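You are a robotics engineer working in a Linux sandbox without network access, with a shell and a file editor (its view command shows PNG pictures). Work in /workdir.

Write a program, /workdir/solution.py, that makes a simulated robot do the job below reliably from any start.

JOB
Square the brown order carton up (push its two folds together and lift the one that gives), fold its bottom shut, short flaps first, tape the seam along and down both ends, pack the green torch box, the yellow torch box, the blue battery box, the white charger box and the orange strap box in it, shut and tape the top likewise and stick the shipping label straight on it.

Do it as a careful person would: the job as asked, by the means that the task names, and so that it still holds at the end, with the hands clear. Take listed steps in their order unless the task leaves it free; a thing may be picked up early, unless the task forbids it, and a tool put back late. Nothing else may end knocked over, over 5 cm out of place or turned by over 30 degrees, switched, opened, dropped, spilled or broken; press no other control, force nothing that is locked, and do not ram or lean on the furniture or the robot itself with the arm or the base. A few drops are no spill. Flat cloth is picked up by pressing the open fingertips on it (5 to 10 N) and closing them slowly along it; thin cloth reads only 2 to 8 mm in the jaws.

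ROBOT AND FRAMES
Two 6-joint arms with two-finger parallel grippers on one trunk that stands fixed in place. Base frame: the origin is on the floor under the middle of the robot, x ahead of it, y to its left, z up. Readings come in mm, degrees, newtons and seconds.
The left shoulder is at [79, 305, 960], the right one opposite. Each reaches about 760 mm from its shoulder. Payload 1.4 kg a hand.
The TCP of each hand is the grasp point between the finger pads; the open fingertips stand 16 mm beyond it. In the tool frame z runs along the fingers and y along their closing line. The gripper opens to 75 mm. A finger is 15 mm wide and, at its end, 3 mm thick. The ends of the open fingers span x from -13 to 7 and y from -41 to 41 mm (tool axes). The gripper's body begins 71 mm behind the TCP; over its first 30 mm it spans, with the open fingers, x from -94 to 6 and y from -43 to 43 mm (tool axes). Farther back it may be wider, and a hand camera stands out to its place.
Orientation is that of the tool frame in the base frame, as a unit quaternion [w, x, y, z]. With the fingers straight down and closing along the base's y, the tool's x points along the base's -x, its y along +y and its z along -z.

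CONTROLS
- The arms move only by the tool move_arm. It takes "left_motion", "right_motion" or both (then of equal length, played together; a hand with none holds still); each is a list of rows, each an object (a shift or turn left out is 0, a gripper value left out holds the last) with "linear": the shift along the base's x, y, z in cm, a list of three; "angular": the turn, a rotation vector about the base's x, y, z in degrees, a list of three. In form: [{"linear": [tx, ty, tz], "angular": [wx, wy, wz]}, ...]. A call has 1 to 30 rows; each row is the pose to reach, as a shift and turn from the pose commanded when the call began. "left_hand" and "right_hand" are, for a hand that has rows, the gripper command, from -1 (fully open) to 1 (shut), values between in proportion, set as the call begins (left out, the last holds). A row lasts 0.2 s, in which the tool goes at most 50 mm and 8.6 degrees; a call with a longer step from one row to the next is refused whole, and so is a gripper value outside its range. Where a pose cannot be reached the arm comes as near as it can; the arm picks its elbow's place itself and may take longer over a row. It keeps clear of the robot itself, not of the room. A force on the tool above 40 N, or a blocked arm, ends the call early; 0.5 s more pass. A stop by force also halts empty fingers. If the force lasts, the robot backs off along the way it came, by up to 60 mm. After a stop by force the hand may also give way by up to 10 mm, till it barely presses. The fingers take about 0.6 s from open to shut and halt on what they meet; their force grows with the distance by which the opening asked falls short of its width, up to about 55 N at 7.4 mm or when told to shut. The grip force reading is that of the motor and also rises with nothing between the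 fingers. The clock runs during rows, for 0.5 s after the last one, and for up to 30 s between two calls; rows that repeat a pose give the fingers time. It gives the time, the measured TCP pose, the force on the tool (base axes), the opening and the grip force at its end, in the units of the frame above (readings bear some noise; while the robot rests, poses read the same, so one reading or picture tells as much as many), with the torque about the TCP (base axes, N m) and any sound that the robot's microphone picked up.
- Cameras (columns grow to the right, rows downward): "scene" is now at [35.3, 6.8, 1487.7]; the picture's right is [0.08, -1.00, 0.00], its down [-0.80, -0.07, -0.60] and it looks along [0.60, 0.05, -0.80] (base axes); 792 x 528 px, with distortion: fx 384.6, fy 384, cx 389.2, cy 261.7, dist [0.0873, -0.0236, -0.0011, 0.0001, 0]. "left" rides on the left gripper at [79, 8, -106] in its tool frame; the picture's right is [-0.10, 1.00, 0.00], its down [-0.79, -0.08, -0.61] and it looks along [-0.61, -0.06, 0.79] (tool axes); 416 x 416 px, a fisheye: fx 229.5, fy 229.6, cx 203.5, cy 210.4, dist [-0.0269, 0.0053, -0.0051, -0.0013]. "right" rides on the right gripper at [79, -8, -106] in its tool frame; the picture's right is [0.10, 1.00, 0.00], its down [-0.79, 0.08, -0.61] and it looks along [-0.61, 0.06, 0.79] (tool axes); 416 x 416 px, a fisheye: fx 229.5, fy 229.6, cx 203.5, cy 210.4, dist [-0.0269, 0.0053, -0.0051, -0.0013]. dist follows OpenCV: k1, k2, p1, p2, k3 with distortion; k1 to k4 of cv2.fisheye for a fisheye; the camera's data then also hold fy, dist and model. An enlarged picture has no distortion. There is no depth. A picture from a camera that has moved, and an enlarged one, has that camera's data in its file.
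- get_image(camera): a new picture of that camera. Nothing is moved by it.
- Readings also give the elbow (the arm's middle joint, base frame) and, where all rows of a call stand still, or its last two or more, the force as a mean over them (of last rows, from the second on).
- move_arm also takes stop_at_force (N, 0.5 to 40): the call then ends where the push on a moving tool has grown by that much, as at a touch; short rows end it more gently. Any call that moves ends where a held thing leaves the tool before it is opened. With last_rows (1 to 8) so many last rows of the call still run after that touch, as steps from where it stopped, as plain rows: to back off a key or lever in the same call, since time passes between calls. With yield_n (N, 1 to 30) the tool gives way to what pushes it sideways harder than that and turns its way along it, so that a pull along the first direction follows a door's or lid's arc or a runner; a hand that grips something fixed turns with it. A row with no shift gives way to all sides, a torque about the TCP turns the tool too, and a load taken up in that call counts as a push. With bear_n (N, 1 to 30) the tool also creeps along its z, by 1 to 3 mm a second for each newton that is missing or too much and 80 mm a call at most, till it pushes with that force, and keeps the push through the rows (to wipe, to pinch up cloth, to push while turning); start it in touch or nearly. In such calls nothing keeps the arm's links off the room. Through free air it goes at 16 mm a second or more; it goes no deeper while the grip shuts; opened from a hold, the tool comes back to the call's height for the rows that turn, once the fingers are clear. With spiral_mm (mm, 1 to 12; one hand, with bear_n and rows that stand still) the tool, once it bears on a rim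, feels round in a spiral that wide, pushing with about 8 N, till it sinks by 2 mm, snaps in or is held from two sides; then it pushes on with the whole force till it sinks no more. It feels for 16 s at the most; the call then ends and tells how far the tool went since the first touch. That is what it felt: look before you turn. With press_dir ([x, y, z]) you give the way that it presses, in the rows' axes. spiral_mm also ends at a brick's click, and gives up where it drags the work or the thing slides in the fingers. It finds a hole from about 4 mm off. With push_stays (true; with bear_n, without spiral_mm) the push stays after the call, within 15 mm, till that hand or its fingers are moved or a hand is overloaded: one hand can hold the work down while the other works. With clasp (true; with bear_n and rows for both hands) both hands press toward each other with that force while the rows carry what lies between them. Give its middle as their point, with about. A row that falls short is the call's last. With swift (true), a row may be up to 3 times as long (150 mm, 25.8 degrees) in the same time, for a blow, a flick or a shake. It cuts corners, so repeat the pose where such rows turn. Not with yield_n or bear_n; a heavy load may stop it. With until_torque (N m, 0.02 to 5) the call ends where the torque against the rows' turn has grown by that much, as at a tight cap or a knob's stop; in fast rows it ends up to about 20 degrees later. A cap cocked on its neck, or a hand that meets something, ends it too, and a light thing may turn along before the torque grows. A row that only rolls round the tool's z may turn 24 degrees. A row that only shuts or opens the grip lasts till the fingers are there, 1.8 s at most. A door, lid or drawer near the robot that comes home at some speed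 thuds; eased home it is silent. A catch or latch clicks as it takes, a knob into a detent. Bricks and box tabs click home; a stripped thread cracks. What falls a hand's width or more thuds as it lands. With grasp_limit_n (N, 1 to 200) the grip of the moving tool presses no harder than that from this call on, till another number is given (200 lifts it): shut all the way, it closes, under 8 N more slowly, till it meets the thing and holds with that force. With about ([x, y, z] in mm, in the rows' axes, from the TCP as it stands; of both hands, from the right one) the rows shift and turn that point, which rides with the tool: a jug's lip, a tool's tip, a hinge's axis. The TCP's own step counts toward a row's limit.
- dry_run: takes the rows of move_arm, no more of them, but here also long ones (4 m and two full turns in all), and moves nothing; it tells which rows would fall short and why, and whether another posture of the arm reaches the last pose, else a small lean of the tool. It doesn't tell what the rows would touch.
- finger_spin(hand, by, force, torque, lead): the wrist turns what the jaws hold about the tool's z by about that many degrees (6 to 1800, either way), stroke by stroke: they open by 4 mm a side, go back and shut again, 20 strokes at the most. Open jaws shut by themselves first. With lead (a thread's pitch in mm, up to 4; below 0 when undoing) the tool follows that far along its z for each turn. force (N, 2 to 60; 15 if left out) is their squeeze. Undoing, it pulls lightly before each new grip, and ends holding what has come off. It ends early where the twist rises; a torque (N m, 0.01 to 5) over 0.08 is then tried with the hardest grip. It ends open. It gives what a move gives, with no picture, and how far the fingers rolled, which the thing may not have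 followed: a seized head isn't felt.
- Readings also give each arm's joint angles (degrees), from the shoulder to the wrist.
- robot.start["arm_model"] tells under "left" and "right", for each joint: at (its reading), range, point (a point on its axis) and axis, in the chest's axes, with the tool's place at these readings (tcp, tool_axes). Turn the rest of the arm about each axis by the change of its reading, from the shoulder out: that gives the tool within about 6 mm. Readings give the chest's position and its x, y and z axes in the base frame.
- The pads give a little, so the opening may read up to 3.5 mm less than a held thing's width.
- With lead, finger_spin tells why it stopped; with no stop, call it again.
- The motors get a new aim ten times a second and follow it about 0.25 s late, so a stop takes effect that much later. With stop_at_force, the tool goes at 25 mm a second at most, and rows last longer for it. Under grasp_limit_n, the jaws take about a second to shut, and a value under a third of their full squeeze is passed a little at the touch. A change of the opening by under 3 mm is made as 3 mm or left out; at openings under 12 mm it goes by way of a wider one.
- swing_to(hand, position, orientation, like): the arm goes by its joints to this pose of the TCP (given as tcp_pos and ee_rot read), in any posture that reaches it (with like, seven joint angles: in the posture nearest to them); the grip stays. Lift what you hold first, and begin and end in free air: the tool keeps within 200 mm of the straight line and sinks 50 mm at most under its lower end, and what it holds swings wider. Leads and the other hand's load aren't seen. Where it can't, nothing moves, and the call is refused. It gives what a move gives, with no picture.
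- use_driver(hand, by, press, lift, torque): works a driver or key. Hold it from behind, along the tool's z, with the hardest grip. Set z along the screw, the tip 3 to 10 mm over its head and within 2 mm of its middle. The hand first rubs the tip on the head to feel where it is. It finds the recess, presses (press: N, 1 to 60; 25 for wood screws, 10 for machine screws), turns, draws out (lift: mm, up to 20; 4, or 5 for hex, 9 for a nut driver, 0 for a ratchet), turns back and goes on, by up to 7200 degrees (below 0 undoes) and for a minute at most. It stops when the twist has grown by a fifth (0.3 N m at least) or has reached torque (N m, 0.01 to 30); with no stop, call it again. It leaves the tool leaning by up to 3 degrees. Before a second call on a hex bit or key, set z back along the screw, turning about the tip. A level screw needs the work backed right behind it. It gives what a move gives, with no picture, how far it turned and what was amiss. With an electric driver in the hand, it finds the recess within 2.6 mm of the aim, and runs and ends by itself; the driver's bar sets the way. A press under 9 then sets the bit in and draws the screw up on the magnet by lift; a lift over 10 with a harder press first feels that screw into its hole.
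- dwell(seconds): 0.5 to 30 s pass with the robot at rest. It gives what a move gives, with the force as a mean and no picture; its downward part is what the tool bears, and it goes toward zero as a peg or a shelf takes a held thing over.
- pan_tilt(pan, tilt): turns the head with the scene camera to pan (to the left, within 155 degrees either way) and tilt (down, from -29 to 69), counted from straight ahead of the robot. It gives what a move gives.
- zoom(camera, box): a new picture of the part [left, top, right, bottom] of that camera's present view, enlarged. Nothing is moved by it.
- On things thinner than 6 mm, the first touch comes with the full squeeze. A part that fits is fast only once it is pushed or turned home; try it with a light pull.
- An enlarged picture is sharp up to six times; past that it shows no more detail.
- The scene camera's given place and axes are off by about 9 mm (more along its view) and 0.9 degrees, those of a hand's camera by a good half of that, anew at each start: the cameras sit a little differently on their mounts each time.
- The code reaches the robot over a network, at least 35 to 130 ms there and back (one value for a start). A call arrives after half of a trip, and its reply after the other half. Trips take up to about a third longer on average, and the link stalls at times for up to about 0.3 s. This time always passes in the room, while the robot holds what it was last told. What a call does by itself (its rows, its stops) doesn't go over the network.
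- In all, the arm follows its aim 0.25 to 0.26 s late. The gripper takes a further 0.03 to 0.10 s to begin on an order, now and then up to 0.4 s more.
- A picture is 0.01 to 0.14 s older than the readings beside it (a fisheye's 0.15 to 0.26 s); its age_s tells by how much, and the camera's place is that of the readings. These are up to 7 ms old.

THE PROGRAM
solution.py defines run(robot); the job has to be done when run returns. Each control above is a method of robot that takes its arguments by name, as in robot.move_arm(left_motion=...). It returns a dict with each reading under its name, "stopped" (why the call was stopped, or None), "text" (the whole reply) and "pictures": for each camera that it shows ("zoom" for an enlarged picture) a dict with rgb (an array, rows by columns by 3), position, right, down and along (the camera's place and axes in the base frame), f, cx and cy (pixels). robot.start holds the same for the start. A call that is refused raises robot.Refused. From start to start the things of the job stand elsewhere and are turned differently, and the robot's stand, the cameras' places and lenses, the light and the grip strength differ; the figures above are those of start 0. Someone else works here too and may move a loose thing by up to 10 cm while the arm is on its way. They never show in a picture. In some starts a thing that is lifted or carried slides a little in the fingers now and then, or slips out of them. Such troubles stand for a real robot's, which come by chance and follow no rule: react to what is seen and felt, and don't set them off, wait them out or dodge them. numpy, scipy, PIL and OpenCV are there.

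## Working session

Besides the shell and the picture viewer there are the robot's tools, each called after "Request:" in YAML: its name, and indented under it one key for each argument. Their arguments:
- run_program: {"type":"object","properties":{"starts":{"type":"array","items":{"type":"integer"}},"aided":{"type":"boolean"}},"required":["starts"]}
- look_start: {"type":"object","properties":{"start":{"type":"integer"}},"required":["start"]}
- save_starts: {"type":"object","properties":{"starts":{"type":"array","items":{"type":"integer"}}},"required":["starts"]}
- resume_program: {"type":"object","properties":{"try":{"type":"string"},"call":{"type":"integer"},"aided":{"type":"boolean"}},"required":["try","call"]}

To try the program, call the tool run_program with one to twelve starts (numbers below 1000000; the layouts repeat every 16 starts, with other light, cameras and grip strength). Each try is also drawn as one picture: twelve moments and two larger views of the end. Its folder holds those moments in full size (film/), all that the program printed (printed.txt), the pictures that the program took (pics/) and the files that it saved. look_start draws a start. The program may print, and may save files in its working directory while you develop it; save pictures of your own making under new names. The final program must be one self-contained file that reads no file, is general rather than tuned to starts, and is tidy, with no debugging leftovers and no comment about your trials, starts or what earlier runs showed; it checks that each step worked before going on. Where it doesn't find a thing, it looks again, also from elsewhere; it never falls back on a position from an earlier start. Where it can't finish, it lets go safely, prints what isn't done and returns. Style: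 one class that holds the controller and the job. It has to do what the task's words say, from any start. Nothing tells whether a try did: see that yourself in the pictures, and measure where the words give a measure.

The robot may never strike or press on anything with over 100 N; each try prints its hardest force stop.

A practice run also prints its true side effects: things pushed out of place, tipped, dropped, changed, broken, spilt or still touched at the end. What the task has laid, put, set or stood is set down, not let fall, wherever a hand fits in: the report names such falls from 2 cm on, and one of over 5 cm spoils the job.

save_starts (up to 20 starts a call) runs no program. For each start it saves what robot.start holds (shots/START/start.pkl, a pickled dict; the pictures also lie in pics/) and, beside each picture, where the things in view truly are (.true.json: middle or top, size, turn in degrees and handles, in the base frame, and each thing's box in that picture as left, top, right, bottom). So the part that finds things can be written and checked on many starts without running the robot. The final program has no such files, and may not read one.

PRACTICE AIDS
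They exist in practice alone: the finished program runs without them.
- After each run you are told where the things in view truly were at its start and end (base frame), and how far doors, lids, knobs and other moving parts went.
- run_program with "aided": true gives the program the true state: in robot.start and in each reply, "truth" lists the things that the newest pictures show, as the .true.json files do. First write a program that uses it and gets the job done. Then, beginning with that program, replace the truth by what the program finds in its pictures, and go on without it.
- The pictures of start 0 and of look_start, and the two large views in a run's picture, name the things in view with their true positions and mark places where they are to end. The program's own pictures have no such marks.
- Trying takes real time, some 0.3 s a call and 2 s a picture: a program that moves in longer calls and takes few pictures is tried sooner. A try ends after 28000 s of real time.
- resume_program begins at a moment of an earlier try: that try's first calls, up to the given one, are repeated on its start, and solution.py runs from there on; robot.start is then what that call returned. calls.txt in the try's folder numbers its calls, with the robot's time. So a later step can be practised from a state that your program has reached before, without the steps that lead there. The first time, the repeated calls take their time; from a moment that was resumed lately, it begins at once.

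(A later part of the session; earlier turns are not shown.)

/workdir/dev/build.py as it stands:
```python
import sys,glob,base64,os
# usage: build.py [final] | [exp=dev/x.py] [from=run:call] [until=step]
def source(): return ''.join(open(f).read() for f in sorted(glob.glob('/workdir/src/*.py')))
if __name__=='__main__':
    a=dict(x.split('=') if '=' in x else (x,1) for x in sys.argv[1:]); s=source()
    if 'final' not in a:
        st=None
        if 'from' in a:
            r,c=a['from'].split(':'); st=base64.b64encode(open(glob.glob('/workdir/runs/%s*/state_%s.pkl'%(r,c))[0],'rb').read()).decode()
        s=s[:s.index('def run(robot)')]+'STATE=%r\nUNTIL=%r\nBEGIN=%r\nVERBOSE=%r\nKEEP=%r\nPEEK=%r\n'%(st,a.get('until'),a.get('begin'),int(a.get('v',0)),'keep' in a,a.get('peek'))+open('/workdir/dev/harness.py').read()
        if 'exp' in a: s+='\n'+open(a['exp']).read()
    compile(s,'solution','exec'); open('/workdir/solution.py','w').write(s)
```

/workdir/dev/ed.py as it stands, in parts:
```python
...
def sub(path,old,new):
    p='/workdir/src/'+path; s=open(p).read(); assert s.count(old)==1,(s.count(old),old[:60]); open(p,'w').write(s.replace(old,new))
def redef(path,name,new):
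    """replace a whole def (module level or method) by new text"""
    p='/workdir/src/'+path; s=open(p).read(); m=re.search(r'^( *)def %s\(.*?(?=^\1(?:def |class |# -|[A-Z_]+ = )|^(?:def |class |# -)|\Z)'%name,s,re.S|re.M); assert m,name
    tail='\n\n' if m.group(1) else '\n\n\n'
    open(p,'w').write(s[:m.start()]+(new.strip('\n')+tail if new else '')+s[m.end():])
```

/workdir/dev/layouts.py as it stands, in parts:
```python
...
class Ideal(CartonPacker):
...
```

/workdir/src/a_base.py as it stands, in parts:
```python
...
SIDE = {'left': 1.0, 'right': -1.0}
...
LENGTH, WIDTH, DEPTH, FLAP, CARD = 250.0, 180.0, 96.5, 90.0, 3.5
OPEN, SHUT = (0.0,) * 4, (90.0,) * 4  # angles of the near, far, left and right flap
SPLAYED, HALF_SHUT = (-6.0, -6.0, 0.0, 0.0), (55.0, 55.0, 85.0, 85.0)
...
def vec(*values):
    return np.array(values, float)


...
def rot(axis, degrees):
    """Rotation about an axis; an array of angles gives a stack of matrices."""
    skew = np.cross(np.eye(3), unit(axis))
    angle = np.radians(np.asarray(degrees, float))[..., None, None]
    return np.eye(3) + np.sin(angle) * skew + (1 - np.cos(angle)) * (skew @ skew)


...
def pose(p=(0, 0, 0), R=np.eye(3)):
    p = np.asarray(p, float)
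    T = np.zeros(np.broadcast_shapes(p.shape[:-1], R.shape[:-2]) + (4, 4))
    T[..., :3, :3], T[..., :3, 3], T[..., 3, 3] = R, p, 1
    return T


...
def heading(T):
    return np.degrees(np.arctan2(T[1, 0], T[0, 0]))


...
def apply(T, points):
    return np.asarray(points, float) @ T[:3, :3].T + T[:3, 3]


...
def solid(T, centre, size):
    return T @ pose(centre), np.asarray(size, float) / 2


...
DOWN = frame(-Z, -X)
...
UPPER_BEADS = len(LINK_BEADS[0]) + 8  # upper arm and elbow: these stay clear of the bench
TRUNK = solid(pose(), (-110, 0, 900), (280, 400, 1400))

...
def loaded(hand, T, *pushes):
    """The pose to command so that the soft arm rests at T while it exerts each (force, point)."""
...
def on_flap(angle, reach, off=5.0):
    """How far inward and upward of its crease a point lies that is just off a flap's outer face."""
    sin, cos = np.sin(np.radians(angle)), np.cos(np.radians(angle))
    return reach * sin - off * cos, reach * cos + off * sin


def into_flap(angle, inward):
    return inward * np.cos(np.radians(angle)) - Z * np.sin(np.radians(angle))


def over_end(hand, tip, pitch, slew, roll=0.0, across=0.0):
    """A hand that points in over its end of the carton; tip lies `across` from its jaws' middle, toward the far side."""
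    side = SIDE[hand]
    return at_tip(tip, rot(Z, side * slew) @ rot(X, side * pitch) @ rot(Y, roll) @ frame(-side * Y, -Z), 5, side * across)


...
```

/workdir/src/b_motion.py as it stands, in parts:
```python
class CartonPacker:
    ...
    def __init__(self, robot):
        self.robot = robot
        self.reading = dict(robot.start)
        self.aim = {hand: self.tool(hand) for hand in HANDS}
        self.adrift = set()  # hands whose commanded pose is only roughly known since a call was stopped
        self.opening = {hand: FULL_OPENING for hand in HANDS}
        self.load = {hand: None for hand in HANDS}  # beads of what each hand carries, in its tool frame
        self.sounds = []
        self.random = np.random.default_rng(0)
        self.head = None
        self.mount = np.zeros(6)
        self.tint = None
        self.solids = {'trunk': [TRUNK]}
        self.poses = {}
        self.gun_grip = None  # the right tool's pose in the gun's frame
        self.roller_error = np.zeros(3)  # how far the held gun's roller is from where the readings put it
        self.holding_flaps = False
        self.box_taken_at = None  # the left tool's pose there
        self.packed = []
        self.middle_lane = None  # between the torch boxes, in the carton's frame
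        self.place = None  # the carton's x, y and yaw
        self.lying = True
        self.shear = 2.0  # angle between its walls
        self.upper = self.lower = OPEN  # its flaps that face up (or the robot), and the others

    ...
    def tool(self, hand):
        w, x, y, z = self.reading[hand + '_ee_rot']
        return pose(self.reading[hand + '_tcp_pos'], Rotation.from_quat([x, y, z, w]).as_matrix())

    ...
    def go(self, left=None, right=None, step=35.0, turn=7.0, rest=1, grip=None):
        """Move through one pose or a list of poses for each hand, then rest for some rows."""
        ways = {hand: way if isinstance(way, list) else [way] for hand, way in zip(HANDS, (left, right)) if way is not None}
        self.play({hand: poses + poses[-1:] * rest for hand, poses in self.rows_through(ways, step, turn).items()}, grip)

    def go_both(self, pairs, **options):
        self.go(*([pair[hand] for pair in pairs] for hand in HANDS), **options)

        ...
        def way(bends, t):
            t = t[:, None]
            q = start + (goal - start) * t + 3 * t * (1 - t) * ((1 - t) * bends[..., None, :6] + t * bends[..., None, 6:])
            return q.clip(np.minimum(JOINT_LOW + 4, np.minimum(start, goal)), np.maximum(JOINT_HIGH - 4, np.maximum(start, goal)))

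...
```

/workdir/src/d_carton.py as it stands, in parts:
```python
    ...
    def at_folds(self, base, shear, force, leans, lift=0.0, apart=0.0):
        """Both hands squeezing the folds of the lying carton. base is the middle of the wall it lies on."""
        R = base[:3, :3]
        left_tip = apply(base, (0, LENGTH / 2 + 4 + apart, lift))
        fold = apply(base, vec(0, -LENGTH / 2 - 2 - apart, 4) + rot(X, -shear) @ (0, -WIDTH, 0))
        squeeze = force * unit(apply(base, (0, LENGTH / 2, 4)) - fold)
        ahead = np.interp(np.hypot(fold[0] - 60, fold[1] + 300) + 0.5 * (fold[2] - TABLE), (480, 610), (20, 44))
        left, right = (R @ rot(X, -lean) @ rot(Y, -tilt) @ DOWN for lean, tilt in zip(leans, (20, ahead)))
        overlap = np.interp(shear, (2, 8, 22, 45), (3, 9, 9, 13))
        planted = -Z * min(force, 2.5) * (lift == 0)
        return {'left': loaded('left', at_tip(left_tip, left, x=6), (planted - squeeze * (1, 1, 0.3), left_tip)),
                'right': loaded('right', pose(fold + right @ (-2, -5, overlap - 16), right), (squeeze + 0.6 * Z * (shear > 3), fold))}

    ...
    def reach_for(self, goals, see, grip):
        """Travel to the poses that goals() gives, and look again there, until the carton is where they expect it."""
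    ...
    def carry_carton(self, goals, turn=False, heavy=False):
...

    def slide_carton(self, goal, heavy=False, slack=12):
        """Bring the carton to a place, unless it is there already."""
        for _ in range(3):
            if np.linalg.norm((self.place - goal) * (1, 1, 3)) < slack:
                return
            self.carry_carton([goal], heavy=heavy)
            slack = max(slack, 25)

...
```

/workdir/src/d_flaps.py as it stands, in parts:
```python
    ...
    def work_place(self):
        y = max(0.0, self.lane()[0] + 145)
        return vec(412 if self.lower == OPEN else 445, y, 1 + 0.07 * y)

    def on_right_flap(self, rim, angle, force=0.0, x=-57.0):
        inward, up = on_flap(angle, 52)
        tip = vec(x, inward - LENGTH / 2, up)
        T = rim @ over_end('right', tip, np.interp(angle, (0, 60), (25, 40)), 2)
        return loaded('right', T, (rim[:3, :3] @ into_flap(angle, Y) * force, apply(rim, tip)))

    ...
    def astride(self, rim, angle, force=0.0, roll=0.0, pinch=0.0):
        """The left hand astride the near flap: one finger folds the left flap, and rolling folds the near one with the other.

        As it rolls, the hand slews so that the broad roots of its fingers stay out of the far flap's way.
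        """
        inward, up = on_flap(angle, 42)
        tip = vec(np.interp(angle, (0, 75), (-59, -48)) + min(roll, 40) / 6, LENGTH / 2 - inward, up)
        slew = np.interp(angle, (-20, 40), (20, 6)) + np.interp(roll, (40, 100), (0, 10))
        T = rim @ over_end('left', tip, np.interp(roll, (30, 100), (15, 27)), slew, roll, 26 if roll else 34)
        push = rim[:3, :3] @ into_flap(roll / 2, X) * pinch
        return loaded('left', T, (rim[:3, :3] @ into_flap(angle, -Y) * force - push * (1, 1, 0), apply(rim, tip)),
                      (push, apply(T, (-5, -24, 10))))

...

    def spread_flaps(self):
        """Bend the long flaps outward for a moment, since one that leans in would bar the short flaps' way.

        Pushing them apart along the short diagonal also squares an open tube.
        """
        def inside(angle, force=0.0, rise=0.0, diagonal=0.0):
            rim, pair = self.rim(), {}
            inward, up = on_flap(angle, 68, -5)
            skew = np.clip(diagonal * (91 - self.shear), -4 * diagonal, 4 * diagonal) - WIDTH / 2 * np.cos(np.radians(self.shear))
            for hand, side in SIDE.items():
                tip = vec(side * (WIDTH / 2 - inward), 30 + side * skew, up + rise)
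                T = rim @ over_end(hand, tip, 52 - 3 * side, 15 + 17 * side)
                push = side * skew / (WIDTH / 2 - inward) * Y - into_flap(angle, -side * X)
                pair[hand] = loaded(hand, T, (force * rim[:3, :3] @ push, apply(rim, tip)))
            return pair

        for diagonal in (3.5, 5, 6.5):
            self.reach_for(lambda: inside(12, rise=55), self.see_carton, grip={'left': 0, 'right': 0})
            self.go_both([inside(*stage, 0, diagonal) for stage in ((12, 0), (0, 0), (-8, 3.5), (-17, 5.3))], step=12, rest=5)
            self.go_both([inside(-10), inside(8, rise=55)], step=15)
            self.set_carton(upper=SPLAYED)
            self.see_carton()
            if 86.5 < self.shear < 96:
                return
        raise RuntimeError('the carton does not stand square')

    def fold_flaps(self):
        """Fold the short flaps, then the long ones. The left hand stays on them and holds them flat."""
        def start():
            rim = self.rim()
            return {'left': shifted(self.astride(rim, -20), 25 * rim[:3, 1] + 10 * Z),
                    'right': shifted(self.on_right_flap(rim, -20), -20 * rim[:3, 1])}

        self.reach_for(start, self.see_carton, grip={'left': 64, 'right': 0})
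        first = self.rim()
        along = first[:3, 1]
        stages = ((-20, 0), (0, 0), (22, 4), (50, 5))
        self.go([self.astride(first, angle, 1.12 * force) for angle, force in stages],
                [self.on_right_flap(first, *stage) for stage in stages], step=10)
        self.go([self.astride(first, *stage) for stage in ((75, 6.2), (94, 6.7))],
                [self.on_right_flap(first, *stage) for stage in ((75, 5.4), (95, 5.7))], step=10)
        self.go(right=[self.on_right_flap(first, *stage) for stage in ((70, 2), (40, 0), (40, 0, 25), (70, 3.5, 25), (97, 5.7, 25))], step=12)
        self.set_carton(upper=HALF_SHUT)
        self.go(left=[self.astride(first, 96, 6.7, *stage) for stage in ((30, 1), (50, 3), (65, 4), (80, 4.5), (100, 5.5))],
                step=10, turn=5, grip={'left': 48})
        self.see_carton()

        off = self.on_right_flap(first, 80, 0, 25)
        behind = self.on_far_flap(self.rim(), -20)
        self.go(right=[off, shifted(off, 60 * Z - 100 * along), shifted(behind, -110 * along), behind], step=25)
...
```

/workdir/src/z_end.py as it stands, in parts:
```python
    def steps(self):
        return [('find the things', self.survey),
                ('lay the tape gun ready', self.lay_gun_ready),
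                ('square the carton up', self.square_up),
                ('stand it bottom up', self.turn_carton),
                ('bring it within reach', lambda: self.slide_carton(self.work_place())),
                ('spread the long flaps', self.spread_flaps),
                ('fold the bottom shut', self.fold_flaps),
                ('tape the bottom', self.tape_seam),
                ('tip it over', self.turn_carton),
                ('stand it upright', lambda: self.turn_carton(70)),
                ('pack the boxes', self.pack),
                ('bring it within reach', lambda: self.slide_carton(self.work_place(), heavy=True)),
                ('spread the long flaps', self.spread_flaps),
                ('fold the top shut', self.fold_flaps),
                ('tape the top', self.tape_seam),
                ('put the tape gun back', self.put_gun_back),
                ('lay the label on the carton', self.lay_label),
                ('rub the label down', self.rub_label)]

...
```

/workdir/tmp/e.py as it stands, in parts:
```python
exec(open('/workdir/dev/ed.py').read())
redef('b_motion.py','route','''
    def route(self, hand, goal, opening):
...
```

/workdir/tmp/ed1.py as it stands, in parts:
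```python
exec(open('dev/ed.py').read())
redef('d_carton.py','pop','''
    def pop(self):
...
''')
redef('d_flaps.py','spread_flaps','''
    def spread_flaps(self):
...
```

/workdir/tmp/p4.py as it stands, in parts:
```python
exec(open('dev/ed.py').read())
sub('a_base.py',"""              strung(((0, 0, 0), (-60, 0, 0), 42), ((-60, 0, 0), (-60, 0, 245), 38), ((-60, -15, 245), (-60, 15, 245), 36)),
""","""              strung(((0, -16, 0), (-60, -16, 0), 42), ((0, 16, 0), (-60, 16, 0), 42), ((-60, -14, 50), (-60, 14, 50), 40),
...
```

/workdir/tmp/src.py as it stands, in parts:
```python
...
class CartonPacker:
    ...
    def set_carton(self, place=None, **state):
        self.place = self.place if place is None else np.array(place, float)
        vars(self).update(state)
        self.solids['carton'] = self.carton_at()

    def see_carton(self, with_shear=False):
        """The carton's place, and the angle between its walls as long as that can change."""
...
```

```bash
cd /workdir; grep -E "^#2 [0-9]" runs/126_start31/log.txt | sed -E 's/right hand would fall short: //; s/(, [0-9]+)+ \(/ (/; s/; no clear.*//' | cut -c1-170; cat dev/layouts.py | head -30; python3 - <<'EOF'
exec(open('/workdir/dev/layouts.py').read())
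for s in range(16):
    I=Ideal(s); print(s,I.place.round(),end='; ')
EOF
```

```text
#2 780 0 [58, 61, 63, 59, 55, 48] row 12 (row 12: the arm would meet the robot's body; short by 8.0 mm and 0.0 degrees
#2 780 -80 [64, 55, 48, 41, 36, 32] row 12 (row 12: the arm would meet the robot's body; short by 9.0 mm and 0.0 degrees
#2 780 -150 [53, 44, 36, 29, 22, 17] row 12 (row 12: the arm would meet the robot's body; short by 9.0 mm and 0.0 degrees
#2 780 -220 [46, 37, 28, 19, 12, 6] row 12 (row 12: the arm would meet the robot's body; short by 9.0 mm and 0.0 degrees
#2 900 0 [36, 38, 38, 38, 37, 36] every row is in reach
#2 900 -80 [43, 44, 44, 44, 42, 39] every row is in reach
#2 900 -150 [47, 48, 47, 44, 39, 36] every row is in reach
#2 900 -220 [50, 50, 43, 37, 31, 28] row 24 (row 24: the arm would meet the robot's body; short by 5.0 mm and 0.0 degrees; another posture of the arm reaches the last pos
#2 1020 0 [6, 10, 11, 11, 10, 9] every row is in reach
#2 1020 -80 [16, 17, 17, 16, 14, 11] every row is in reach
#2 1020 -150 [20, 21, 20, 18, 14, 10] every row is in reach
#2 1020 -220 [23, 22, 21, 18, 14, 9] every row is in reach
#2 1140 0 [-41, -29, -27, -31, -34, -31] row 2 (row 2: joint 4 at its end (1 is at the shoulder); short by 144.0 mm and 0.0 degrees
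#2 1140 -80 [-23, -27, -18, -16, -17, -19] row 2 (row 2: joint 4 at its end (1 is at the shoulder); short by 97.0 mm and 0.0 degrees
#2 1140 -150 [-22, -13, -11, -11, -14, -17] row 2 (row 2: joint 4 at its end (1 is at the shoulder); short by 67.0 mm and 0.0 degrees
#2 1140 -220 [-12, -8, -8, -9, -12, -16] row 2 (row 2: joint 4 at its end (1 is at the shoulder); short by 47.0 mm and 0.0 degrees
"""true layouts from shots -> a packer with ideal arms and no vision"""
exec(open('/workdir/dev/off.py').read())
def truth_of(s):
    t=[]
    for cam in ('scene','left','right'):
        u=json.load(open('/workdir/shots/%d/pics/000_%s.true.json'%(s,cam))); t+=u if isinstance(u,list) else u['things']
    return {x['name']:x for x in t}
LAY=[(515,127,-10),(390,179,7),(449,233,10),(529,130,0),(508,77,4),(439,130,19),(402,84,13),(435,132,9),(418,232,-5),(398,126,3),(502,228,12),(515,173,-1),(413,76,-11),(493,126,-5),(378,103,1),(336,176,-8)]
CARDS=json.load(open('/workdir/dev/cards.json')) if os.path.exists('/workdir/dev/cards.json') else {}
class Ideal(CartonPacker):
    def __init__(c,s):
        super().__init__(Fake()); c.robot.hook=c.check; c.opening={h:0 for h in HANDS}; T=truth_of(s); c.worst={}; c.skip=()
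        l=T['shipping label']; L=c.poses['label']=level(*l['centre'][:2],wrap(l['yaw']+90,180),823); c.set_gun(L@pose((-67,155.5,-46))); c.poses['gun home']=c.poses['gun']
        c.solids['feeder']=[solid(L,(26,0,-38),(114,116,76)),solid(L,(0,0,0),(*LABEL_SIZE,2))]
        for k in GOODS:
            t=[x for n,x in T.items() if n.startswith(k)][0]; c.poses[k]=level(*t['centre'][:2],t['yaw'],t['centre'][2]); c.solids[k]=[solid(c.poses[k],(0,0,0),GOODS[k])]
        g,y=c.poses['green'][:3,3],c.poses['yellow'][:3,3]; p=g+120*unit(y-g)
        c.poses['order board']=level(*p[:2],heading(c.poses['green'])); c.poses['tools board']=L@pose((-65,70,-83))
        for n,size in (('order board',(210,320,8)),('tools board',(340,270,8))): c.solids[n]=[solid(c.poses[n],(0,0,4),size)]
        c.solids['card']=[sign_solid(level(*CARDS.get(str(s),(LAY[s][0]+250,80,0))))]
        x,y,w=LAY[s]; c.set_carton((*apply(level(x,y,w),(0,-90,0))[:2],w)); c.head=dict(position=vec(35,0,1488))
    def check(c,hands):
        f=sys._getframe(3)
        while f.f_code.co_name in('call','send','play','go','go_both','grip','squeeze','roll','_roll'): f=f.f_back
        w=c.worst.setdefault('%s:%d'%(f.f_code.co_name,(f.f_back if f.f_code.co_name=='travel' else f).f_lineno),{})
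        def low(k,v):
            if v<w.get(k,1e9): w[k]=v
        B={}
        for h in HANDS:
            q,m=solve(h,c.robot.T[h]); B[h]=c.beads(h,q,c.opening[h])
0 [499.  38. -10.]; 1 [401.  90.   7.]; 2 [465. 144.  10.]; 3 [529.  40.   0.]; 4 [514. -13.   4.]; 5 [468.  45.  19.]; 6 [422.  -4.  13.]; 7 [449.  43.   9.]; 8 [410. 142.  -5.]; 9 [403.  36.   3.]; 10 [521. 140.  12.]; 11 [513.  83.  -1.]; 12 [396. -12. -11.]; 13 [485.  36.  -5.]; 14 [380.  13.   1.]; 15 [323.  87.  -8.]; 
```

```bash
cd /workdir; cat dev/ed.py; python3 - <<'EOF'
exec(open('/workdir/dev/ed.py').read())
sub('a_base.py',"TRUNK = solid(pose(), (-110, 0, 900), (280, 400, 1400))","TRUNK = [solid(pose(), (-110, 0, 900), (280, 400, 1400)), solid(pose(), (0, 0, 435), (330, 560, 870))]")
sub('b_motion.py',"{'trunk': [TRUNK]}","{'trunk': TRUNK}")
sub('d_carton.py',"""        left, right = (R @ rot(X, -lean) @ rot(Y, -tilt) @ DOWN for lean, tilt in zip(leans, (20, ahead)))
""","""        tilts = min(20, 0.35 * (left_tip[0] - 278)), min(ahead, 0.35 * (fold[0] - 278))  # the cameras stay clear of the trunk
        left, right = (R @ rot(X, -lean) @ rot(Y, -tilt) @ DOWN for lean, tilt in zip(leans, tilts))
""")
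sub('d_flaps.py',"inward, up = on_flap(angle, 52)","inward, up = on_flap(angle, np.interp(angle, (22, 75), (62, 52)))")
sub('d_flaps.py',"inward, up = on_flap(angle, 42)","inward, up = on_flap(angle, np.interp(angle, (22, 85), (61, 42)))")
redef('d_flaps.py','spread_flaps','''    def spread_flaps(self, diagonal):
        """Bend the long flaps outward for a moment, since one that leans in would bar the short flaps' way.

        Pushing them apart along the short diagonal also squares an open tube; the hands turn so that it keeps its heading.
        """
        def inside(angle, force=0.0, rise=0.0):
            rim, pair = self.rim() @ pose(R=rot(Z, (95.5 - self.shear) * force / 5.5 * (self.lower == OPEN))), {}
            inward, up = on_flap(angle, 68, -5)
            skew = diagonal * np.clip(91 - self.shear, -4, 4) - WIDTH / 2 * np.cos(np.radians(self.shear))
            for hand, side in SIDE.items():
                tip = vec(side * (WIDTH / 2 - inward), 30 + side * skew, up + rise)
                T = rim @ over_end(hand, tip, 52 - 3 * side, 15 + 17 * side)
                push = side * skew / (WIDTH / 2 - inward) * Y - into_flap(angle, -side * X)
                pair[hand] = loaded(hand, T, (force * rim[:3, :3] @ push, apply(rim, tip)))
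            return pair

        self.reach_for(lambda: inside(12, rise=55), self.see_carton, grip={'left': 0, 'right': 0})
        self.go_both([inside(12), inside(0), inside(-8, 3.5), inside(-19, 5.5)], step=12, rest=5)
        self.go_both([inside(-10, 1.5), inside(8, rise=55)], step=15)
        self.set_carton(upper=SPLAYED)
        self.see_carton()

    def ready_flaps(self):
        """Have the carton stand square where both hands reach its flaps, with the long ones spread."""
        for diagonal in (3.5, 5, 5, 6.5):
            self.slide_carton(self.work_place(), slack=20 if self.upper == SPLAYED else 12)
            self.spread_flaps(diagonal)
            if 86.5 < self.shear < 96 and np.linalg.norm((self.place - self.work_place()) * (1, 1, 3)) < 28:
                return
        raise RuntimeError('the carton does not stand square')
''')
sub('d_flaps.py',"""        self.reach_for(start, self.see_carton, grip={'left': 64, 'right': 0})
""","""        self.ready_flaps()
        self.reach_for(start, self.see_carton, grip={'left': 64, 'right': 0})
""")
sub('d_flaps.py',"""        self.go([self.astride(first, *stage) for stage in ((75, 6.2), (94, 6.7))],
                [self.on_right_flap(first, *stage) for stage in ((75, 5.4), (95, 5.7))], step=10)
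""","""        went_in = (self.tool('left') - self.tool('right'))[:3, 3] @ along < 218
        if went_in:
            self.go([self.astride(first, *stage) for stage in ((75, 6.2), (94, 6.7))],
                    [self.on_right_flap(first, *stage) for stage in ((75, 5.4), (95, 5.7))], step=10)
        if (self.tool('left') - self.tool('right'))[:3, 3] @ along > 200:
            self.go_both([{'left': self.astride(first, 30), 'right': self.on_right_flap(first, 30)}, start()], step=15)
            raise RuntimeError('the short flaps do not go down')
""")
sub('d_carton.py',"def slide_carton(self, goal, heavy=False, slack=12):","def slide_carton(self, goal, slack=12):")
sub('d_carton.py',"self.carry_carton([goal], heavy=heavy)","self.carry_carton([goal], heavy=bool(self.packed))")
sub('z_end.py',"""                ('bring it within reach', lambda: self.slide_carton(self.work_place())),
                ('spread the long flaps', self.spread_flaps),
""","")
sub('z_end.py',"""                ('bring it within reach', lambda: self.slide_carton(self.work_place(), heavy=True)),
                ('spread the long flaps', self.spread_flaps),
""","")
EOF
grep -n "slide_carton\|heavy" src/*.py | grep -v "^src/d_carton"; cat src/f_pack.py src/g_label.py
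```

```text
import re,sys
def sub(path,old,new):
    p='/workdir/src/'+path; s=open(p).read(); assert s.count(old)==1,(s.count(old),old[:60]); open(p,'w').write(s.replace(old,new))
def redef(path,name,new):
    """replace a whole def (module level or method) by new text"""
    p='/workdir/src/'+path; s=open(p).read(); m=re.search(r'^( *)def %s\(.*?(?=^\1(?:def |class |# -|[A-Z_]+ = )|^(?:def |class |# -)|\Z)'%name,s,re.S|re.M); assert m,name
    tail='\n\n' if m.group(1) else '\n\n\n'
    open(p,'w').write(s[:m.start()]+(new.strip('\n')+tail if new else '')+s[m.end():])
src/d_flaps.py:89:            self.slide_carton(self.work_place(), slack=20 if self.upper == SPLAYED else 12)
    # ------------------------------------------------------------ packing

    def plan_grip(self, colour, B, offset, obstacles):
        """The most upright way to take a box at B: the tool's pose, its lean along the box and its opening. None if there is none."""
        size = GOODS[colour]
        opening = min(FULL_OPENING, size[1] + 26)
        tilts = np.linspace(-1, 1, 9) * (20 if colour in TORCHES else 12)
        options = sorted(itertools.product((0, 180), (0, -7, 7, -14, 14), tilts), key=lambda option: abs(option[1]) + abs(option[2]))
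        grips = np.array([B @ pose(R=rot(Z, flip)) @ box_grip(size, offset, lean, tilt) for flip, lean, tilt in options])
        rooms = [self.room('left', poses, obstacles, opening) + 6 for poses in (grips, grips @ pose(-55 * Z))]
        margins = [solve('left', poses)[1] for poses in (shifted(grips, -15 * Z), shifted(grips, 25 * Z) @ pose(-45 * Z))]
        for wanted in (4, 1):
            for T, (_, lean, _), room in zip(grips, options, np.min(rooms + margins, 0)):
                if room > wanted:
                    return T, lean, opening
        return None

    def shift_to_reach(self, colour, offset):
        B = self.poses[colour]
        inward = unit((LEFT_SHOULDER - B[:3, 3]) * (1, 1, 0))
        distances = (distance for distance in range(0, 150, 10) if self.plan_grip(colour, shifted(B, distance * inward), offset, []))
        return (next(distances, 150) + (15 if colour in TORCHES else 35)) * inward

    def make_way(self, colour, shift):
        """Draw nearer the boxes that a box's shift would leave no room for a finger beside."""
        B, distance = self.poses[colour], np.linalg.norm(shift)
        shares = np.linspace(0, 1, int(distance / 4) + 2)
        swept = placed(shifted(B, shares[:, None] * shift), box_beads(GOODS[colour]))
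        for other in TORCHES if colour in TORCHES else SMALL_GOODS:
            if other in self.solids and (self.poses[other] - B)[:3, 3] @ shift > 25 * distance:
                tight = gap_to_solids(swept, self.solids[other], floor=0) < 22
                if tight[:-2].any():
                    self.draw_nearer(other, (1.1 - shares[tight.argmax()]) * shift)

    def draw_nearer(self, colour, shift):
        """Hook the shut fingers behind a box and slide it toward the robot. A box out of their reach is drawn a little by its top."""
        self.make_way(colour, shift)
        self.see_box(colour)
        B, size, outward = self.poses[colour], np.array(GOODS[colour]), -unit(shift)
        edge = np.min(size[:2] / 2 / (np.abs(outward @ B[:3, :2]) + 1e-6))
        obstacles, options = self.obstacles(colour, 'order board'), []
        for beyond, slant, side in itertools.product((9, 5, 0, -5), range(20, 72, 4), (1, -1)):
            tip = B[:3, 3] + (edge + beyond) * outward + (size[2] / 2 - max(0, beyond) / 2) * Z
            T = at_tip(tip, frame(outward * np.tan(np.radians(slant)) - Z, side * np.cross(Z, outward)))
            room = self.room('left', np.array([T, shifted(T, 30 * Z), shifted(T, shift / 3)]), obstacles, 0).min()
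            options.append((min(room, 6) + beyond - 0.1 * slant - 99 * (room < -3), beyond, T, tip))
        merit, beyond, T, tip = max(options, key=lambda option: option[0])
        if merit < -50:
            raise RuntimeError(f'the {colour} box is out of reach')
        if beyond < 5:
            shift = -outward * min(np.linalg.norm(shift), size[1] * 0.6)
        self.travel(left=shifted(T, 30 * Z), grip={'left': 0})
        self.go(left=[T, loaded('left', T, (-3.5 * Z, tip))], step=10, rest=2)
        self.go(left=[loaded('left', shifted(T, share * shift), (-3.5 * Z - 2.5 * outward, tip + share * shift)) for share in (0, 1)], step=10)
        self.go(left=[shifted(T, shift + 5 * outward + height * Z) for height in (0, 50)], step=20)
        self.set_box(colour, shifted(B, shift))
        self.park('left')
        self.see_box(colour)

    def close_on(self, colour, T):
        """Bring the open jaws down round a box and shut them. The height of a small box's grip is felt from what it lies on."""
        size, up = GOODS[colour], -T[:3, 2]
        if colour in TORCHES:
            if self.descend('left', T, 45 * up) > 16:
                return False
        else:
            rise = size[2] - 11 - self.opening['left'] / 2 * abs(T[2, 1])
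            higher = self.descend('left', shifted(T, -rise * up), (rise + 35) * up, beyond=12)
            self.go(left=shifted(T, (higher + 2) * up), step=8, rest=2)
        self.grip('left', 0, rest=8, grasp_limit_n=BOX_SQUEEZE)
        return self.width('left') > min(size) - 6

    def take_box(self, colour, offset):
        """Returns the tool's lean along the box."""
        size, misses = GOODS[colour], 0
        for _ in range(10):
            view = self.see_box(colour)
            B = self.poses[colour]
            plan = self.plan_grip(colour, B, offset, self.obstacles(colour, 'order board', *(SMALL_GOODS if colour in TORCHES else ())))
            if plan is None:
                self.draw_nearer(colour, self.shift_to_reach(colour, offset))
                continue
            T, lean, opening = plan
            T = shifted(T, (0, 9, -9)[misses % 3] * B[:3, 1])
            self.travel(left=T @ pose(-55 * Z), grip={'left': opening})
            if self.box_has_moved(colour, view):
                self.park('left')
                continue
            if self.close_on(colour, T):
                self.load['left'] = placed(inverse(box_grip(size, offset, lean)), box_beads(size))
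                self.box_taken_at = self.tool('left')
                del self.solids[colour]
                self.go(left=[shifted(T, 15 * Z), shifted(T, 25 * Z) @ pose(-45 * Z)], step=15)
                return lean
            misses += 1
            self.grip('left', opening)
            self.go(left=T @ pose(-55 * Z))
            self.park('left')
        raise RuntimeError(f'the {colour} box could not be taken')

    def put_box_back(self):
        T = self.box_taken_at
        self.travel(left=shifted(T, 25 * Z) @ pose(-45 * Z), step=28)
        self.go(left=[shifted(T, 15 * Z), T], step=10, rest=3)
        self.load['left'] = None
        self.grip('left', min(self.width('left') + 16, FULL_OPENING))
        self.go(left=T @ pose(-55 * Z))

    def floor(self):
        """Frame in the middle of the upright carton's floor, with x along the carton and y toward the robot."""
        return level(*self.place, TABLE + 2 * CARD + 0.5) @ pose(R=rot(Z, 90))

    def entry(self, T):
        """The way down between the flaps, in the middle of the carton, toward the tool's pose T."""
        floor = self.floor()
        middle = shifted(T, -0.7 * floor[:3, 1] * (floor[:3, 1] @ (T - floor)[:3, 3]) - T[2, 3] * Z)
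        return [within_reach('left', shifted(middle, height * Z), -floor[:3, 0]) for height in (1000, 960, 920, 885)]

    def roomiest(self, poses):
        """Of the left tool's poses in the carton, the one that keeps the hand and wrist farthest from the flaps."""
        beads = self.beads('left', solve('left', np.array(poses))[0], 45)[:, UPPER_BEADS:]
        high = np.flatnonzero(beads[0, :, 2] > TABLE + DEPTH)
        return poses[gap_to_solids(beads[:, high], self.carton_at()).argmax()]

    def set_in(self, T, beyond, gap):
        """Set the left hand's box down in the carton with the tool at about T, and open the jaws by gap."""
        way, across = self.entry(T), self.floor()[:3, 1]
        self.travel(left=way[0], step=30)
        self.go(left=way[1:], step=20, rest=0)
        for shift in (0, 8, -8, 16, -16):
            if self.descend('left', shifted(T, shift * across), 72 * Z, beyond) < 12 + beyond:
                self.go(left=shifted(self.aim['left'], -0.6 * min(self.lag('left')[2] + 3, 0) * Z), step=8)
                self.load['left'] = None
                self.grip('left', self.width('left') + gap)
                if self.width('left') < self.opening['left'] - 1.2:
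                    self.grip('left', self.width('left') - 2)
                return
        raise RuntimeError('something is in the way in the carton')

    def push_to_wall(self, side):
        """Feel the top of the torch box just set in, and push it to its wall. Returns the frame of the lane beside it."""
        def fingers(y, z):
            return floor @ at_tip(vec(5, side * y, z), rot(X, -7 * (side < 0)) @ frame(-Z, X))

        floor, (_, width, height) = self.floor(), GOODS['green']
        outward = side * floor[:3, 1]
        self.go(left=shifted(self.aim['left'], 55 * Z), step=15, rest=0)
        self.grip('left', 0, rest=2)
        higher = self.descend('left', fingers(35, height), 28 * Z, beyond=12)
        if abs(higher) > 18:
            raise RuntimeError('the torch box does not lie flat in the carton')
        floor = shifted(floor, higher * Z)
        self.go(left=fingers(35, height + 20), step=15, rest=0)
        for y in (-8, 0, -16, 8):
            if self.descend('left', fingers(y, height - 22), 42 * Z) < 13:
                self.go(left=shifted(self.aim['left'], (40 - y) * outward), step=6, rest=2)
                face = outward @ (apply(self.tool('left'), (0, 0, 12)) - floor[:3, 3]) + 4
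                self.go(left=shifted(self.aim['left'], -20 * outward), step=10, rest=0)
                return shifted(floor, outward * (face - (WIDTH - CARD) / 2 + width))
        raise RuntimeError('the torch boxes lie askew')

    def pack_box(self, colour):
        """The torch boxes go along the walls, blue and white in the lane between them, and orange on top of blue."""
        size, lane = GOODS[colour], None
        side = 1 if colour in ('yellow', 'white') else -1
        lean = self.take_box(colour, 0 if colour in TORCHES else 18 * side)
        self.see_carton()
        if colour in TORCHES:
            hold = box_grip(size, 0, lean, -7 * (side < 0))
            self.set_in(self.roomiest([self.floor() @ pose((x, 35 * side, size[2] / 2)) @ hold for x in range(-25, 26, 5)]), 12, 12)
            self.packed.append(colour)
            lane = self.push_to_wall(side)
        else:
            # The fingers thicken upward, so they stop short of the floor in order not to wedge in the lane.
            height = {'blue': 36, 'white': 41, 'orange': 53}[colour]
            tcp = self.floor() @ self.middle_lane @ pose((23 * side, 0, height))
            self.set_in(self.roomiest([tcp @ pose(R=rot(Y, lean) @ frame(-Z, X)) for lean in range(-12, 13, 2)]), 0, 5)
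            self.packed.append(colour)
        self.go(left=shifted(self.aim['left'], 55 * Z), step=15, rest=2)
        if self.lag('left')[2] > 14:
            self.grip('left', max(0, self.width('left') - 6))
        self.go(left=self.entry(self.aim['left'])[::-1], step=25)
        self.park('left')
        self.see_carton()
        if lane is not None:
            self.middle_lane = inverse(self.floor()) @ lane

    def pack(self):
        self.park()
        for colour in GOODS:
            if colour not in self.packed:
                self.pack_box(colour)
        self.grip('left', 40, rest=1, grasp_limit_n=200)

    # ------------------------------------------------------------ the label

    def pinching(self, L, pitch, height=0.0):
        """The right hand's pose that has the near end of a label at L between its fingertips."""
        return L @ at_tip(vec(PINCH_DEPTH - LABEL_SIZE[0] / 2, 0, height), rot(Y, pitch) @ rot(X, 90) @ frame(X, -Z))

    def label_at(self, L, profile):
        """The pose near L at which a label with the given profile is seen, and how well it fits there."""
        def model(*place):
            return [label_parts(level(*place, L[2, 3]), profile)]

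        view = self.close_up(L[:3, 3], 100)
        scores = [likeness(view, 'white')]
        place = fitted(view, scores, model, vec(*L[:2, 3], heading(L)), (5, 5, 3))
        return level(*place, L[2, 3]), agreement(view, scores, model(*place))

    def take_label(self):
        for _ in range(4):
            self.see_label()
            L = self.poses['label']
            T, back = self.pinching(L, 28, 4), -L[:3, 0]
            self.travel(right=shifted(T, 50 * back), grip={'right': 28})
            self.see_label()
            if rows_between(L, self.poses['label'], 6, 4) > 1:
                continue
            self.go(right=shifted(T, 18 * back), step=10, rest=2)
            self.go(right=shifted(T, self.lag('right').clip(-8, 8)), step=8, rest=2)
            self.grip('right', 0, rest=6)
            self.go(right=[shifted(T, 12 * back + 8 * Z), shifted(T, 35 * back + 30 * Z), shifted(T, 50 * back + 100 * Z)], step=7, rest=3)
            if self.label_at(shifted(L, 50 * back + 40 * Z), HANGING)[1] > 0.4:
                self.load['right'] = strung(((0, 0, 30), (0, -12, 85), 38))
                return
            self.park('right')
        raise RuntimeError('the label could not be taken')

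    def label_place(self):
        """Where the label belongs: lengthwise on the near flap, as the instruction card shows it."""
        return self.rim() @ pose((-45, 0, CARD / 2), rot(Z, 90))

    def lay_label(self):
        """Let the label down on the carton, free end first, and line it up by sight before the fingers leave it."""
        self.see_carton(with_shear=True)
        if self.load['right'] is None:
            self.take_label()
        self.travel(right=self.pinching(self.label_place(), 22, 85), step=25)
        self.load['right'] = np.zeros((0, 4))  # still held, but no longer masked in pictures
        self.see_carton()
        L = self.label_place()
        for pitch, height, profile, shift, turn in ((22, 22, LANDING, 6, 3), (27, 4, LANDED, 3, 0.6)):
            for _ in range(4):
                self.go(right=self.pinching(L, pitch, height), step=6, rest=3)
                self.see_carton()
                seen, fit = self.label_at(self.label_place(), profile)
                if fit < 0.6:
                    raise RuntimeError('the label is not where the fingers should hold it')
                if rows_between(seen, self.label_place(), shift, turn) < 1:
                    break
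                L = self.label_place() @ inverse(seen) @ L
        self.load['right'] = None
        self.grip('right', 12)
        self.go(right=[shifted(self.pinching(L, 27, height), -back * L[:3, 0]) for back, height in ((30, 5), (60, 45))], step=6)

    def rub_label(self):
        """Press the label on in its middle, then rub all over it, line by line."""
        def finger(x, y, force, height=0.0, drag=0.0):
            tip = apply(L, (x, y, height))
            return loaded('right', at_tip(tip, self.rim()[:3, :3] @ rot(X, 10) @ DOWN), (drag * L[:3, 0] - force * Z, tip))

        def pin(height, force=0.0):
            tip = apply(self.rim(), (0, 108, CARD / 2 + height))
            return loaded('left', over_end('left', tip, 40, 0), (-force * Z, tip))

        self.park('right')
        self.reach_for(lambda: {'left': pin(30)}, self.see_carton, grip={'left': 0})
        self.go(left=[pin(0), pin(0, 9)], step=10)
        self.see_carton()
        L, fit = self.label_at(self.label_place(), FLAT)
        if fit < 0.6:
            raise RuntimeError('the label does not lie on the carton')
        self.travel(right=finger(0, 0, 0, 30), grip={'right': 0})
        for x in (0, 40, -40):
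            self.go(right=[finger(x, 0, 0, 12), finger(x, 0, 0), finger(x, 0, 10)], step=8, rest=3)
            self.go(right=[finger(x, 0, 0), finger(x, 0, 0, 12)], step=15, rest=0)
        for y in (0, -15, 15, -29, 29):
            self.go(right=[finger(0, y, 0, 12), finger(0, y, 0), finger(0, y, 6)], step=10, rest=0)
            for side in (1, -1):
                self.go(right=finger(side * 58, y, 6, drag=side * 3.5), step=12)
            self.go(right=[finger(-58, y, 0), finger(-58, y, 0, 12)], step=15, rest=0)
        self.go([pin(0), pin(40)], finger(-55, 0, 0, 50), step=15)
        self.park()
        self.see_carton(with_shear=True)
        L, fit = self.label_at(self.label_place(), FLAT)
        if fit < 0.6 or rows_between(L, self.label_place(), 12, 3) > 1:
            raise RuntimeError('the label is not straight')
```

```bash
cd /workdir; python3 dev/build.py
```

```text
(no output)
```

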